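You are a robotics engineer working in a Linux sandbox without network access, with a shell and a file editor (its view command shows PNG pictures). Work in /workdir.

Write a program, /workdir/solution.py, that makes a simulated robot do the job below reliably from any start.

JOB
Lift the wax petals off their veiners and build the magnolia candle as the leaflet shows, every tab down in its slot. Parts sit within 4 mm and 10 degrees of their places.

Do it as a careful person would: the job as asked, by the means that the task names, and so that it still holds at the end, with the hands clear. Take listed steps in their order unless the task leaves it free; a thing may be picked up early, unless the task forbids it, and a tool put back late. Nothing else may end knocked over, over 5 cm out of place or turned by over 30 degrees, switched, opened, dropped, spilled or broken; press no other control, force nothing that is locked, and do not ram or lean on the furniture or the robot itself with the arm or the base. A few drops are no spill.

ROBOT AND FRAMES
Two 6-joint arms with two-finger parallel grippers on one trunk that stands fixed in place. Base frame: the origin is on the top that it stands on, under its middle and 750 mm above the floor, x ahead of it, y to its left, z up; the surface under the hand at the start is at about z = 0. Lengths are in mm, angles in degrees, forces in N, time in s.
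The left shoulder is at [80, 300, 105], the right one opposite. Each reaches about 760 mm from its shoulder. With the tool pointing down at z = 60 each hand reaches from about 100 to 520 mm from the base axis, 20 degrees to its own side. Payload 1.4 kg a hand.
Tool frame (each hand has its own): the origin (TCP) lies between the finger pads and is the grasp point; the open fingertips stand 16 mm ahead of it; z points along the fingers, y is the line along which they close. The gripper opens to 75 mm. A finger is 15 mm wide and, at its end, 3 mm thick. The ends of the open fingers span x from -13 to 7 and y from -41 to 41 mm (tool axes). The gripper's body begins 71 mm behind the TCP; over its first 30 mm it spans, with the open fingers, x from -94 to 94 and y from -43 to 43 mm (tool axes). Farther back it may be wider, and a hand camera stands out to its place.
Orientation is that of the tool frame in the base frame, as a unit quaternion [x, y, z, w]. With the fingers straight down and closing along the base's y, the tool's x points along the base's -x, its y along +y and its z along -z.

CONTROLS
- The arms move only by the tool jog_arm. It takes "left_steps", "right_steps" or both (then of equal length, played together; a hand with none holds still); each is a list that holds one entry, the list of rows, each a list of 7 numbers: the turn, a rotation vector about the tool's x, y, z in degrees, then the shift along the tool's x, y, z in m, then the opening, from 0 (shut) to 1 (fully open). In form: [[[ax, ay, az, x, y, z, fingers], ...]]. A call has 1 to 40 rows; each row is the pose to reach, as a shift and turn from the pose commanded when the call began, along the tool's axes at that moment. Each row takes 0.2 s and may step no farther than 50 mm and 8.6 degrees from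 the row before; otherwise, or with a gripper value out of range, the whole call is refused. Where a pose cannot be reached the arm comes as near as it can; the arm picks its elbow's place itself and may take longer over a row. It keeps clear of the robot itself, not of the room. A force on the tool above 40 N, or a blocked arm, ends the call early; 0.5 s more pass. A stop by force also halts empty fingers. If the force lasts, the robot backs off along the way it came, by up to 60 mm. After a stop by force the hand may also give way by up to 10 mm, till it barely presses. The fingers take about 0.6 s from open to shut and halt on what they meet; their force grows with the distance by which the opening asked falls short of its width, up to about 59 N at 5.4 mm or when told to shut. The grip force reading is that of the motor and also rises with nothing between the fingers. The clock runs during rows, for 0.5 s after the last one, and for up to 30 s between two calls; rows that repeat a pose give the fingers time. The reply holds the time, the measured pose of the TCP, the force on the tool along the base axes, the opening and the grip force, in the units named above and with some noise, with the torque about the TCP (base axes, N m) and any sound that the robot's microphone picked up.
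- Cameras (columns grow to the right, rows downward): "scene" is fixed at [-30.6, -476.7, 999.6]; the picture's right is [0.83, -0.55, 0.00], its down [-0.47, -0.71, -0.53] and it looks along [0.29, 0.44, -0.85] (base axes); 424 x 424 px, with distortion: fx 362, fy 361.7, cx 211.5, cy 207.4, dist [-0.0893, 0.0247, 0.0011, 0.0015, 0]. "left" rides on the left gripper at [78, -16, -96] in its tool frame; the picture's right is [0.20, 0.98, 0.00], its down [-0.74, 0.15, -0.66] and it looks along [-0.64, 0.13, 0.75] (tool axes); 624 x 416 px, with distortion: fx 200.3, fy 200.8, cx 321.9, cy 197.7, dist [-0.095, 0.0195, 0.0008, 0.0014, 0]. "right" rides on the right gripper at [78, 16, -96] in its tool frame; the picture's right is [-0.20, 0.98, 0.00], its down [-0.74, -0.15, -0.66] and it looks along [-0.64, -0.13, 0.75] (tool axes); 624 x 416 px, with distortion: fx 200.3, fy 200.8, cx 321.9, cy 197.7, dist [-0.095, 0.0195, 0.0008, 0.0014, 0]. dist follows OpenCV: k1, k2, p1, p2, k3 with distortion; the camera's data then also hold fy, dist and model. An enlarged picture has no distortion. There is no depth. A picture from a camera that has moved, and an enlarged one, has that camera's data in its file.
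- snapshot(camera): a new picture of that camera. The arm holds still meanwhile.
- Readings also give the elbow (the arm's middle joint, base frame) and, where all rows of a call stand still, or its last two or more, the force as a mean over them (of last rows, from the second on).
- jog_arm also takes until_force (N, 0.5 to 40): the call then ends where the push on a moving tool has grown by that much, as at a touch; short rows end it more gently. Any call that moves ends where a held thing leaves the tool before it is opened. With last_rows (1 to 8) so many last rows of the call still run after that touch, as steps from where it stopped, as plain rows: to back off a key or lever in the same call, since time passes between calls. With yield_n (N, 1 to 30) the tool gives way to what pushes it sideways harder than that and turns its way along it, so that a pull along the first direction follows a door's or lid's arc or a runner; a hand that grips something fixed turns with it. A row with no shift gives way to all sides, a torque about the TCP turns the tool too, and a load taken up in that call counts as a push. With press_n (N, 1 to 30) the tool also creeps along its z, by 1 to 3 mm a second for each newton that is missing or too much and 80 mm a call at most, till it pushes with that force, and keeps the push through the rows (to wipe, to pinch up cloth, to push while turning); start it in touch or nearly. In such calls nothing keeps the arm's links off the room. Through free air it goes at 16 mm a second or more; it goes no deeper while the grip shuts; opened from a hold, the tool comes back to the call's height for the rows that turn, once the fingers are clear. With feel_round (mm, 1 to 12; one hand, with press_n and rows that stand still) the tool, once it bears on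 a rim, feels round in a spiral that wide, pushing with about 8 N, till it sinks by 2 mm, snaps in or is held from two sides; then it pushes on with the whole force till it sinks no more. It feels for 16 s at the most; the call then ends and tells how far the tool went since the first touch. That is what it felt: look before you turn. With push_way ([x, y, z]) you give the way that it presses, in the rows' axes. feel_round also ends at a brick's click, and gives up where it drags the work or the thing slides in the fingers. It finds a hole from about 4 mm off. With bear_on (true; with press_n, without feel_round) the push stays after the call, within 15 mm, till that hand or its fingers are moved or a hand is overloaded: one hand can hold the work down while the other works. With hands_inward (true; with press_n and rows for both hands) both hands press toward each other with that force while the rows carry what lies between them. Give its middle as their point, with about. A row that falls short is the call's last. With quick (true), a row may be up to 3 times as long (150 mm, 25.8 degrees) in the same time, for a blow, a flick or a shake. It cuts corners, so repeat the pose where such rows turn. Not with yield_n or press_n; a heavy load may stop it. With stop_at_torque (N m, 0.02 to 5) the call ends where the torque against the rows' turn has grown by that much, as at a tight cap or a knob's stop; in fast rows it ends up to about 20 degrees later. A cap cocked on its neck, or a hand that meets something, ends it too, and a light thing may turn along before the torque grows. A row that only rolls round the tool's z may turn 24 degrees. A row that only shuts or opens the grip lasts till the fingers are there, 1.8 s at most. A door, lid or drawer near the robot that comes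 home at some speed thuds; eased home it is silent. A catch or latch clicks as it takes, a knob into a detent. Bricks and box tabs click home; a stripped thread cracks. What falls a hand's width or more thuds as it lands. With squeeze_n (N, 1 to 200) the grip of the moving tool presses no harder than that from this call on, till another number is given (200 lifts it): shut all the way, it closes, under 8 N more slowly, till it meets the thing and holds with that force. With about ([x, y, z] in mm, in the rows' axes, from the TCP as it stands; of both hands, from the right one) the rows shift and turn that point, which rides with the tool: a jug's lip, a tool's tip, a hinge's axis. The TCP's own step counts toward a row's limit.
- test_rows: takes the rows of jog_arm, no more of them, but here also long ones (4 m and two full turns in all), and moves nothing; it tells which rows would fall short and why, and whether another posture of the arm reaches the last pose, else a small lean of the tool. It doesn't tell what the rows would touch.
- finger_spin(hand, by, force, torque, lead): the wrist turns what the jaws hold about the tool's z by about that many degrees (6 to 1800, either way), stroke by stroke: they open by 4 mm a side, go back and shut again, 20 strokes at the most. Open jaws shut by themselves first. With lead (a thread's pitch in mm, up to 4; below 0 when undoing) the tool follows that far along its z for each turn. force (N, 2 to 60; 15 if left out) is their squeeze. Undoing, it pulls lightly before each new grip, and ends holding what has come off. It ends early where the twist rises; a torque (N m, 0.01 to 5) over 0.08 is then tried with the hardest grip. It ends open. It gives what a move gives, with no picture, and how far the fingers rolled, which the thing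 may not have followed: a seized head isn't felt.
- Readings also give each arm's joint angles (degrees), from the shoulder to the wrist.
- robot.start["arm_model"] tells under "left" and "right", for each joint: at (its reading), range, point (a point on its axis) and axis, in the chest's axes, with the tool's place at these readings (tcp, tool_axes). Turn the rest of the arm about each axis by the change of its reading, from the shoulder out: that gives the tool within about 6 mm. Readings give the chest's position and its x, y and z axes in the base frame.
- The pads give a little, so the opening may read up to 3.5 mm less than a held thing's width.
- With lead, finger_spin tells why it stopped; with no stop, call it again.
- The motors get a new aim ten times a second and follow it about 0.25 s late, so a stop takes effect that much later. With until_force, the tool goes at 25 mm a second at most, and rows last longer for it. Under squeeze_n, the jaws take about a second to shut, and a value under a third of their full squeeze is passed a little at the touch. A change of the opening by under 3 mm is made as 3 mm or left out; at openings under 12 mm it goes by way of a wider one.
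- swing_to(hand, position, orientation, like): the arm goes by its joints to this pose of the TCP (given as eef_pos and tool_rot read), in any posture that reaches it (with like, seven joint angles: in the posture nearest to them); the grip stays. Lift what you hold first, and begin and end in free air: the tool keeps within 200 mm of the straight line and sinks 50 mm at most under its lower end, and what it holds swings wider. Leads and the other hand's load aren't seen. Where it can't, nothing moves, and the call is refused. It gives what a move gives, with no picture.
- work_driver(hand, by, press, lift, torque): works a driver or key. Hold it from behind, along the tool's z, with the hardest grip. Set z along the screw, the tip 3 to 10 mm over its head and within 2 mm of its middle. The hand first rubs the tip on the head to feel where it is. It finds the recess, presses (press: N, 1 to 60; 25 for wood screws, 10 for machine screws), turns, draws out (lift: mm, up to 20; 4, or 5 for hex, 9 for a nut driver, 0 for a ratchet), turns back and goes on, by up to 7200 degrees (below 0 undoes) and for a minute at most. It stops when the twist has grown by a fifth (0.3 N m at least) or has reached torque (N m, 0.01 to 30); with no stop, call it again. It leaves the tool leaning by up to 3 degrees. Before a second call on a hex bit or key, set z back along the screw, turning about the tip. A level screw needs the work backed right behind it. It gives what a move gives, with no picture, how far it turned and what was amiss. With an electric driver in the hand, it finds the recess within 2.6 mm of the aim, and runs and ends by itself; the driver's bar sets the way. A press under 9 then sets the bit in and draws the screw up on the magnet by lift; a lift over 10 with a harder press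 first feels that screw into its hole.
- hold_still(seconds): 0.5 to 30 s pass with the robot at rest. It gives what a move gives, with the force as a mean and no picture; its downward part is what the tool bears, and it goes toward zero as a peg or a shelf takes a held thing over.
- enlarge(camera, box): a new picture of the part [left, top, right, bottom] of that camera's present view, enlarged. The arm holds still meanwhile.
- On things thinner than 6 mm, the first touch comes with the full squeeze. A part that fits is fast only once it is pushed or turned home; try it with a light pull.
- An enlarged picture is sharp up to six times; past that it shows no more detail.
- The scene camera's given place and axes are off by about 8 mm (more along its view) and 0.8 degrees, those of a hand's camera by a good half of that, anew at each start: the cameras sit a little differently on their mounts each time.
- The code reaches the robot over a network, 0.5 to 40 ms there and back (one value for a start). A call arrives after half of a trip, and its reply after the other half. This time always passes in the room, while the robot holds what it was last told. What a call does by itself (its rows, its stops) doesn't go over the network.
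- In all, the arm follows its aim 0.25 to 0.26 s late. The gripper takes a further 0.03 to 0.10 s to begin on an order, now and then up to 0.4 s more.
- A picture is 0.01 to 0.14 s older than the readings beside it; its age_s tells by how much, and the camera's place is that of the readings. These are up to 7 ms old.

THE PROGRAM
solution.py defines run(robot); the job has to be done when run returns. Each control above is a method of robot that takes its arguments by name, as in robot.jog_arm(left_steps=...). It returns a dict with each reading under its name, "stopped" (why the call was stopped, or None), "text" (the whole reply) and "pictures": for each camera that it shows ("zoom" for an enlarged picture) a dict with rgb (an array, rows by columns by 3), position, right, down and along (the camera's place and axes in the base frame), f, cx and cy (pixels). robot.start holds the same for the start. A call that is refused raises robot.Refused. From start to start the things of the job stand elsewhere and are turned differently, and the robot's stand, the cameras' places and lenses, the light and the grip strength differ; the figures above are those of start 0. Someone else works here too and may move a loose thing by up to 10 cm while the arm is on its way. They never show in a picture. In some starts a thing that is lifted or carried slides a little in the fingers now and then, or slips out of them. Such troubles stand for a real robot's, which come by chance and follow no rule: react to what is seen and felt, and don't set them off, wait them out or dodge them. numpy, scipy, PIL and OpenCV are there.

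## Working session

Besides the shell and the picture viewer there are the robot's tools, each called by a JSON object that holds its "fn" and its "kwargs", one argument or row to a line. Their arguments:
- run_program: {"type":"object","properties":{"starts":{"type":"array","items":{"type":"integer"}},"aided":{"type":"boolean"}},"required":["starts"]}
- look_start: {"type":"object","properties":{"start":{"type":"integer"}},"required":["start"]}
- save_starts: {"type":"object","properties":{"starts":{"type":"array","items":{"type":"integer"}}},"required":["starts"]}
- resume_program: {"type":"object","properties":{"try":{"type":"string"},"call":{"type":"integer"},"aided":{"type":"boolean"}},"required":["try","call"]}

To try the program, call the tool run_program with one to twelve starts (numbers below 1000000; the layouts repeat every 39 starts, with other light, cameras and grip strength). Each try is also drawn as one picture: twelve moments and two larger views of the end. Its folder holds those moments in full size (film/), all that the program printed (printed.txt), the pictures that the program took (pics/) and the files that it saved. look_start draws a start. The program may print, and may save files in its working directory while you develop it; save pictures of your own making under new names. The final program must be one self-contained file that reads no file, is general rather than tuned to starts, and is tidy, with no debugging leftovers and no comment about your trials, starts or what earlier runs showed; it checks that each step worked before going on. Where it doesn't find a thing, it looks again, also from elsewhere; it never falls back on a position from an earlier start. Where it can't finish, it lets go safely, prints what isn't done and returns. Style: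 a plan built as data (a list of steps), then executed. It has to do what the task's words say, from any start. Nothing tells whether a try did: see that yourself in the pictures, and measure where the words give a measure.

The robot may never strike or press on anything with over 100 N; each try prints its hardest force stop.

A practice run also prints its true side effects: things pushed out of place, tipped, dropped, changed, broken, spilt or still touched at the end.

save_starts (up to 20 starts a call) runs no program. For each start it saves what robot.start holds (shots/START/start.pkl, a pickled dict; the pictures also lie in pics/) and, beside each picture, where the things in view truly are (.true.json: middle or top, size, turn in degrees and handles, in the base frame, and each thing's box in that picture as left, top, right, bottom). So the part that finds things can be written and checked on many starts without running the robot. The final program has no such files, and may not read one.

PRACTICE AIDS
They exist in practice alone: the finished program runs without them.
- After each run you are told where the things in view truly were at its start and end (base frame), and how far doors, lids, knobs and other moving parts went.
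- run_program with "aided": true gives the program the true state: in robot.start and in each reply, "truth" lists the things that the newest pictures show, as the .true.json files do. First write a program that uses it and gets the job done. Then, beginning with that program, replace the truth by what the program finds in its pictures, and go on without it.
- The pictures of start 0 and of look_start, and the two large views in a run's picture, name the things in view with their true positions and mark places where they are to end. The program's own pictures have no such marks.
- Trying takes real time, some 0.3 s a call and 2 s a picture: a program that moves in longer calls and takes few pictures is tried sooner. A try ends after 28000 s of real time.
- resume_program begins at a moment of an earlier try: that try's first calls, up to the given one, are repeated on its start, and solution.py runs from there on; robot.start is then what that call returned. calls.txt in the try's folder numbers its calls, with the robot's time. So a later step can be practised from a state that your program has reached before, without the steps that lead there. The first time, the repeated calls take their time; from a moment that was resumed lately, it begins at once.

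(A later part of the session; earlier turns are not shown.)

```bash
cd /workdir && cat exp/harness.py build.sh resume.sh exp/st.py exp/ed.py ins.sh exp/q2.py; ls runs exp
```

```text
# ================================================================ practice harness
import time, pickle, traceback, builtins
np.set_printoptions(precision=2, suppress=True, linewidth=200)
LIMIT=1100
RESUME=None
class _S: f=None; calls=0; t=0; n=0; last=None; b=None; depth=0; truth=None; pics=0; shots=[]; keep=[]
def log(*a):
    if _S.f is None: _S.f=open("log.txt","w")
    _S.f.write("[%d %.0fs] "%(_S.calls,_S.t)+" "*_S.depth+" ".join("%.2f"%x if isinstance(x,(float,np.floating)) else str(x) for x in a)+"\n");_S.f.flush()
def print(*a): log("PRINT",*a); builtins.print(*a)
class _Robot:
    def __init__(s,r): s.r=r;s.start=r.start;s.Refused=r.Refused
    def __getattr__(s,name):
        def call(**k):
            _S.calls+=1
            if _S.calls>LIMIT: raise RuntimeError('call limit')
            r=getattr(s.r,name)(**k);_S.pics+=name in("snapshot","enlarge")
            if "time_s" in r: _S.t=r["time_s"];_S.last=r
            if r.get("truth"): _S.truth=r["truth"]
            if r.get("stopped"): log("STOPPED",name,r["stopped"])
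            for line in r.get("text","").split("\n"):
                if any(w in line for w in("sound","thud","click","crack","short by","heard")): log("TEXT",line[:200])
            return r
        return call
def _att(T): return "yaw %.0f tilt %.1f roll %.1f"%(np.degrees(np.arctan2(-T[0,1],T[1,1])),np.degrees(np.arctan2(-T[2,0],T[2,2])),np.degrees(np.arcsin(np.clip(T[2,1],-1,1))))
def _g(G): return "%s phi %.0f side %.0f at %s"%("B" if G[0,0]>0 else "A",np.degrees(np.arctan2(G[0,2],-G[2,2])),np.degrees(np.arcsin(G[1,2])),apply(G,[0,0,FINGER_TIP]))
def _truth(kind,T):
    ts=[t for t in _S.truth or [] if kind.name in t["name"]]
    if not ts: return ""
    t=min(ts,key=lambda t:norm(np.array(t["centre"])-T[:3,3]));return "true %s yaw %s tilt %s"%(t["centre"],t["yaw"],t["tilt"])
def _wrap(cls,name,before=None,after=None):
    f=getattr(cls,name)
    def g(s,*a,**k):
        if before: log(name,*before(s,*a,**k))
        _S.depth+=1
        try: r=f(s,*a,**k)
        finally: _S.depth-=1
        if after: log(name,"->",*after(s,r,*a,**k))
        return r
    setattr(cls,name,g)
_track=track
def track(picture,body,prior,cover,*a,**k):
    fit=_track(picture,body,prior,cover,*a,**k)
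    if getattr(picture,"fits",None) is None: picture.call=_S.calls;picture.fits={};_flush();_S.shots.append(picture)
    key=body[0][0]
    if key not in picture.fits or fit.score>picture.fits[key][0].score or key in(WHITE.crown,PINK.crown): picture.fits[key]=(fit,body,cover,prior)
    return fit
def _flush():
    if _S.f is None: return _S.shots.clear()
    for p in _S.shots:
        rec=dict(q=p.q,offsets=p.arm.offsets,mount=p.arm.mount,way=p.way,command=p.command,arm=p.arm.name,camera=p.camera,tool=p.arm.tool(p.q),width=p.width,focal=p.focal,centre=p.centre,balance=p.arm.balance,jpg=cv2.imencode(".jpg",p.rgb[:,:,::-1],[1,97,cv2.IMWRITE_JPEG_SAMPLING_FACTOR,cv2.IMWRITE_JPEG_SAMPLING_FACTOR_444])[1],call=p.call,fits=[])
        for fit,body,cover,prior in p.fits.values():
            names=[("base" if m is BASE else next((k.name+(" crown" if m is k.crown else "") for k in SLOTS if m in(k.mesh,k.crown)),"fingers"),P) for m,P in body]
            rec["fits"].append(dict(body=names,pose=fit.pose,score=fit.score,prior=(prior.pose,prior.cov),uv=np.float32(p.project(apply(fit.pose,visible_outline(p,body,fit.pose,cover)[0])))))
        with open("shots.pkl","ab") as f: pickle.dump(rec,f)
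    _S.shots.clear()
def _force(s): return np.array(_S.last[s.arm.name+"_wrist_force"])
_wrap(Builder,"sight_base",after=lambda s,r,e:(s.arm.name,r,s.arm.q.round(),s.base[:2,3] if r else "",heading(s.base) if r else "",s.arm.offsets))
_wrap(Builder,"scan",before=lambda s,t,*a,**k:(t,))
_wrap(Builder,"identify",after=lambda s,r,k,p:(p,)+((s.parts[-1].kind.name,s.parts[-1].estimate.score,s.parts[-1].estimate.pose[:3,3],_att(s.parts[-1].estimate.pose)) if r else ("no",)))
_wrap(Builder,"inspect",after=lambda s,r,p,**k:(s.arm.name,p.kind.name,p in s.parts,p.estimate.score,p.estimate.pose[:3,3],_att(p.estimate.pose),"low",apply(p.estimate.pose,p.kind.mesh.vertices)[:,2].min(),_truth(p.kind,p.estimate.pose)))
_wrap(Builder,"choose",after=lambda s,r,k:(k.name,r[0].slot,r[0].estimate.pose[:3,3],r[1].name,_g(r[2].pose),"" if r[2].for_slots else "TAB","left %.1f"%s.planner.to_finish[s.taken(k)]))
_wrap(Builder,"measure",after=lambda s,r,p,*a:(p.estimate.score,p.estimate.pose[:3,3],_att(p.estimate.pose),"low",apply(p.estimate.pose,p.kind.mesh.vertices)[:,2].min()))
_wrap(Builder,"close_on",before=lambda s,p,g,T:(s.arm.q.round(),_g(inv(T)@s.arm.tool()),"F",_force(s)))
_wrap(Builder,"see_held",after=lambda s,r,*a:(s.grip.score,"w",s.arm.width,_g(inv(s.grip.pose)),*((lambda T:("foot",apply(T,s.held.kind.foot),_att(T)))(inv(_S.flower.pose@SLOTS[s.held.kind][_S.slot])@s.arm.tool()@s.grip.pose) if _S.slot is not None else ()),"F",_force(s)))
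def _fl(s,r,*a): _S.flower=s.flower;return (s.flower.score,to_twist(inv(s.base)@s.flower.pose)*np.r_[[57.3]*3,1,1,1])
_wrap(Builder,"see_flower",after=_fl)
def _ins(s,slot,seat): _S.slot=slot;return (slot,s.held.kind.name,s.arm.name,_g(inv(s.grip.pose)))
_wrap(Builder,"enter",after=lambda s,r,o:(r,o))
_wrap(Builder,"review",before=lambda s,ps:(len(ps),))
_S.slot=None
_wrap(Builder,"insert",before=_ins)
def _fe(s,k): _S.slot=None;_save(s);return (k.name,"cpu %.0f pics %d"%(time.process_time(),_S.pics))
_wrap(Builder,"fetch",before=_fe)
_wrap(Builder,"set_down",before=lambda s,goal,g:(goal[:3,3],_att(goal)))
_sw=seating_error
def seating_error(k,s,T):
    e=_sw(k,s,T)
    if e[1]>1e-6: _S.err[k,s]=np.array(e)
    return e
_S.err={}
_wrap(Builder,"check_seated",after=lambda s,r,ps:[x for p in ps for x in(p.kind.name[:5],p.slot,p.estimate.score,_S.err.get((p.kind,p.slot)),"BAD" if p in r else "ok",_truth(p.kind,s.placed(p)) if len(ps)==1 else "|")])
_wrap(Builder,"back_off",before=lambda s:(s.arm.width,))
_wrap(Arm,"settle",after=lambda s,r,f,g,*a,**k:(s.miss(f,g),))
_S.way={}
_rd=Arm.read
def _read(s,r):
    q=getattr(s,"q",None);_rd(s,r)
    if q is not None:
        w=_S.way.setdefault(s.name,np.zeros(6));w[:]=np.clip(w+s.q-q,-.5,.5)
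Arm.read=_read
_pi=Picture.__init__
def _pinit(s,arm,data):
    _pi(s,arm,data)
    s.way=_S.way.get(arm.name,np.zeros(6)).copy();s.command=arm.command
Picture.__init__=_pinit
import io,copy,zlib,base64
_IDS={id(k):("kind",i) for i,k in enumerate(SLOTS)};_IDS.update({id(g):("grasp",i,j) for i,k in enumerate(SLOTS) for j,g in enumerate(GRASPS[k])})
def _plain(x):
    if id(x) in _IDS: return ("ID",_IDS[id(x)])
    if isinstance(x,Arm): return ("ARM",x.name)
    if isinstance(x,(Part,Estimate)): return ("OBJ",type(x).__name__,{k:_plain(v) for k,v in vars(x).items()})
    if isinstance(x,(list,tuple)): return ("SEQ",type(x).__name__,[_plain(v) for v in x])
    return ("RAW",x)
def _save(b):
    st=dict(call=_S.calls,step=_S.step,arms=[{k:v for k,v in vars(a).items() if k not in("robot","lens")} for a in b.arms],lens=[dict(a.lens,rgb=None) for a in b.arms],seen=b.room.seen,parking=[b.parking[a] for a in b.arms],rest={k:_plain(getattr(b,k)) for k in("arm","base","parts","blanks","searches","inspections","failures","grasp")})
    with open("states.pkl","ab") as f: pickle.dump((_S.calls,zlib.compress(pickle.dumps(st))),f)
def _load(robot,blob):
    st=pickle.loads(zlib.decompress(base64.b64decode(blob)));b=Builder.__new__(Builder);b.arms=[]
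    for d,l in zip(st["arms"],st["lens"]):
        a=Arm.__new__(Arm);vars(a).update(d);a.robot=robot;a.lens=dict(l,rgb=np.zeros((416,624,3),np.uint8));b.arms.append(a)
    def real(x):
        if x[0]=="ID": k=list(SLOTS)[x[1][1]];return k if x[1][0]=="kind" else GRASPS[k][min(x[1][2],len(GRASPS[k])-1)]
        if x[0]=="ARM": return next(a for a in b.arms if a.name==x[1])
        if x[0]=="OBJ": c=globals()[x[1]];o=c.__new__(c);vars(o).update({k:real(v) for k,v in x[2].items()});return o
        if x[0]=="SEQ": return getattr(builtins,x[1])(real(v) for v in x[2])
        return x[1]
    ini=Arm.__init__;arms=b.arms;Arm.__init__=lambda s,*a:None;Builder.__init__(b,robot);Arm.__init__=ini;b.arms=arms
    vars(b).update({k:real(v) for k,v in st["rest"].items()});b.room.seen=st["seen"];b.parking=dict(zip(b.arms,st["parking"]));_S.calls=st["call"]
    return b,st["step"]
_co=carry_out
def carry_out(b,step):
    _S.step=step.name;return _co(b,step)
def _resumed(robot):
    global Builder,LIMIT
    def off(e):
        b=_load(robot,e[0])[0];q=[a.q for a in b.arms]
        for a in b.arms: a.read(robot.start)
        return sum(abs(a.q-p).sum() for a,p in zip(b.arms,q))
    blob,LIMIT=min(RESUME,key=off)
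    b,name=_load(robot,blob);del PLAN[:[s.name for s in PLAN].index(name)];b.arm.read(robot.hold_still(seconds=.5));_S.b=b;hook(b);cls=Builder
    class Builder(cls):
        def __new__(c,*a): return b
    _run(robot)
def hook(b): pass
_run=run
def run(robot):
    try: (_resumed if RESUME else _run)(_Robot(robot))
    except Exception: log(traceback.format_exc());builtins.print(traceback.format_exc()[-600:])
    _flush();log("END cpu %.0f pics %d"%(time.process_time(),_S.pics))
#!/bin/bash
cd /workdir; cat parts/*.py > lib.py
if [ "$1" == "final" ]; then cp lib.py solution.py; elif [ "$1" == "dev" ]; then cat lib.py exp/harness.py > solution.py; fi
#!/bin/bash
# resume.sh RUN:call[:calls to run] ... [hook.py]: dev build that goes on from the states saved at these calls
cd /workdir; ./build.sh dev
python3 - "$@" <<'P'
import sys,pickle,base64
R=[];hook=''
for a in sys.argv[1:]:
    if a.endswith('.py'): hook=open(a).read();continue
    run,call,*n=a.split(':');f=open('/workdir/runs/%s/states.pkl'%run,'rb');S={}
    try:
        while 1: c,b=pickle.load(f);S[c]=b
    except EOFError: pass
    c=max(k for k in S if k<=int(call));print(run,list(S),'resume at call',c);R.append((base64.b64encode(S[c]).decode(),c+int(n[0]) if n else 1200))
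open('/workdir/solution.py','a').write('\nRESUME=%r\n'%R+hook)
P
import sys,pickle,base64,os;sys.path.insert(0,'/workdir')
os.system('cd /workdir; cat parts/*.py exp/harness.py > /tmp/dev.py');sys.path.insert(0,'/tmp')
import dev
from dev import *
dev.log=lambda *a:None
def state(run,call):
    f=open('/workdir/runs/%s/states.pkl'%run,'rb');S={}
    try:
        while 1: c,b=pickle.load(f);S[c]=b
    except EOFError: pass
    c=max(k for k in S if k<=call)
    class R: start=None
    return dev._load(R,base64.b64encode(S[c]))[0]
def showmap(b,arm,centre,half=120,without=(),marks=()):
    h=b.obstacles(arm,without).heights;im=cv2.applyColorMap(np.uint8(np.clip(h*3,0,255)),cv2.COLORMAP_JET)
    im=cv2.resize(im,None,fx=12,fy=12,interpolation=cv2.INTER_NEAREST)
    for p in marks: cv2.circle(im,tuple(np.int32((p[:2]-CORNER)*3)[::-1].tolist()),2,(255,255,255),-1)
    i,j=np.int32((np.array(centre[:2])-CORNER)*3);return im[max(i-half*3,0):i+half*3,j-half*3:j+half*3][::-1,::-1]
g_=dev._g
def sub(p,*pairs):
    p='/workdir/'+(p if '/' in p else 'parts/'+p);s=open(p).read()
    for a,b in zip(pairs[::2],pairs[1::2]):
        assert s.count(a)==1,(a,s.count(a));s=s.replace(a,b)
    open(p,'w').write(s)
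def swap(p,start,end,new):
    p='/workdir/'+(p if '/' in p else 'parts/'+p);s=open(p).read();i=s.index(start);j=s.index(end,i+1) if end else len(s)
    open(p,'w').write(s[:i]+new+s[j:])
#!/bin/bash
# ins.sh RUN from to
awk -v a=$2 -v b=$3 '{n=substr($1,2)+0; if(n>=a&&n<=b)print}' /workdir/runs/$1/log.txt | sed 's/ [0-9]*s\]/]/;s/see_held ->/H/;s/see_flower ->/Fl/;s/  */ /g' | cut -c1-${W:-150}
from st import *
from shot import load
for run,shots in (('021_start0',(557,560,564,566,571,576,578,587,589)),('021_start11',(460,464,465,466,523,525,526,580,581,630,632,744,746))):
    S=load(run)
    for c in shots:
        r=S[max(k for k in S if k<=c)];print(run,r['call'],r['arm'],'q',r['q'].round(),'cmd-q',r['command']-r['q'],'way',r['way'])
ims=[]
for run,call in (('021_start7',308),('021_start2',515),('021_start9',214),('021_start10',539),('021_start11',461)):
    b=state(run,call);kind=WHITE if len(b.seated(WHITE))<5 else PINK
    b.replan(kind);op=sorted([o for o in b.options(kind) if o[0]<np.inf],key=lambda o:o[0])
    print(run,[(p.kind.name[:3],p.slot,p.inspected) for p in b.parts])
    for c,p,arm,g,spin in op[:6]:
        T=grasping_pose(kind,b.placed(p),g,spin);o=b.obstacles(arm,[p])
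        print('  %.1f'%c,p.middle,arm.name,g_(g.pose),g.for_slots,np.array(o.hand_room(arm.solve(T),g.opening,o.heights,o.medium)))
    c,p,arm,g,spin=op[0];T=grasping_pose(kind,b.placed(p),g,spin)
    ims.append(showmap(b,arm,p.middle,100,[p],np.r_[apply(T,finger_points(g.opening)),apply(T,palm_points(arm.side,g.opening))]))
ims.append(ims[0]*0)
cv2.imwrite('/workdir/v/a.png',np.vstack([np.hstack(ims[:3]),np.hstack(ims[3:])]))
exp:
armerr.py
armfit.py
base0.py
basefit.py
body2.pkl
cal.pkl
clear.py
cover.py
data.py
e1.py
e2.py
e3.py
e4.py
e5.py
e6.py
ed.py
fing.py
fing2.py
fits_h.pkl
fits_ph.pkl
fits_w.pkl
harness.py
lag.pkl
mock.py
p1.py
petal0.py
petalfit.py
pink.npy
pink2.npy
q1.py
q2.py
q3.py
q4.py
q5.py
q6.py
q7.py
q8.py
r1.py
r2.py
r3.py
r4.py
r5.py
replay.py
shapefit.py
shapefit2.py
small.py
st.py
t1.py
t2.py
t3.py
t4.py
t5.py
t6.py
t7.py
vis.py
white.npy
white2.npy

runs:
002_start1
003_start0
004_start0
005_start0
005_start39
006_start0
006_start39
007_start0
008_start0
009_start0
009_start1
009_start2
009_start3
009_start4
009_start5
010_start10
010_start5
011_start10
011_start13
011_start3
011_start4
011_start5
011_start8
012_start10
012_start13
012_start3
012_start4
012_start5
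012_start8
013_start0
013_start3
013_start5
014_start0
014_start3
015_start0
015_start3
015_start5
015_start8
016_start8
017_start8
018_start0
018_start1
018_start2
018_start4
018_start6
018_start8
019_start1
020_start4
021_start0
021_start10
021_start11
021_start2
021_start6
021_start7
021_start8
021_start9
022_start0
023_start9
024_start10
025_start11
026_start7
027_start2
028_start0
```

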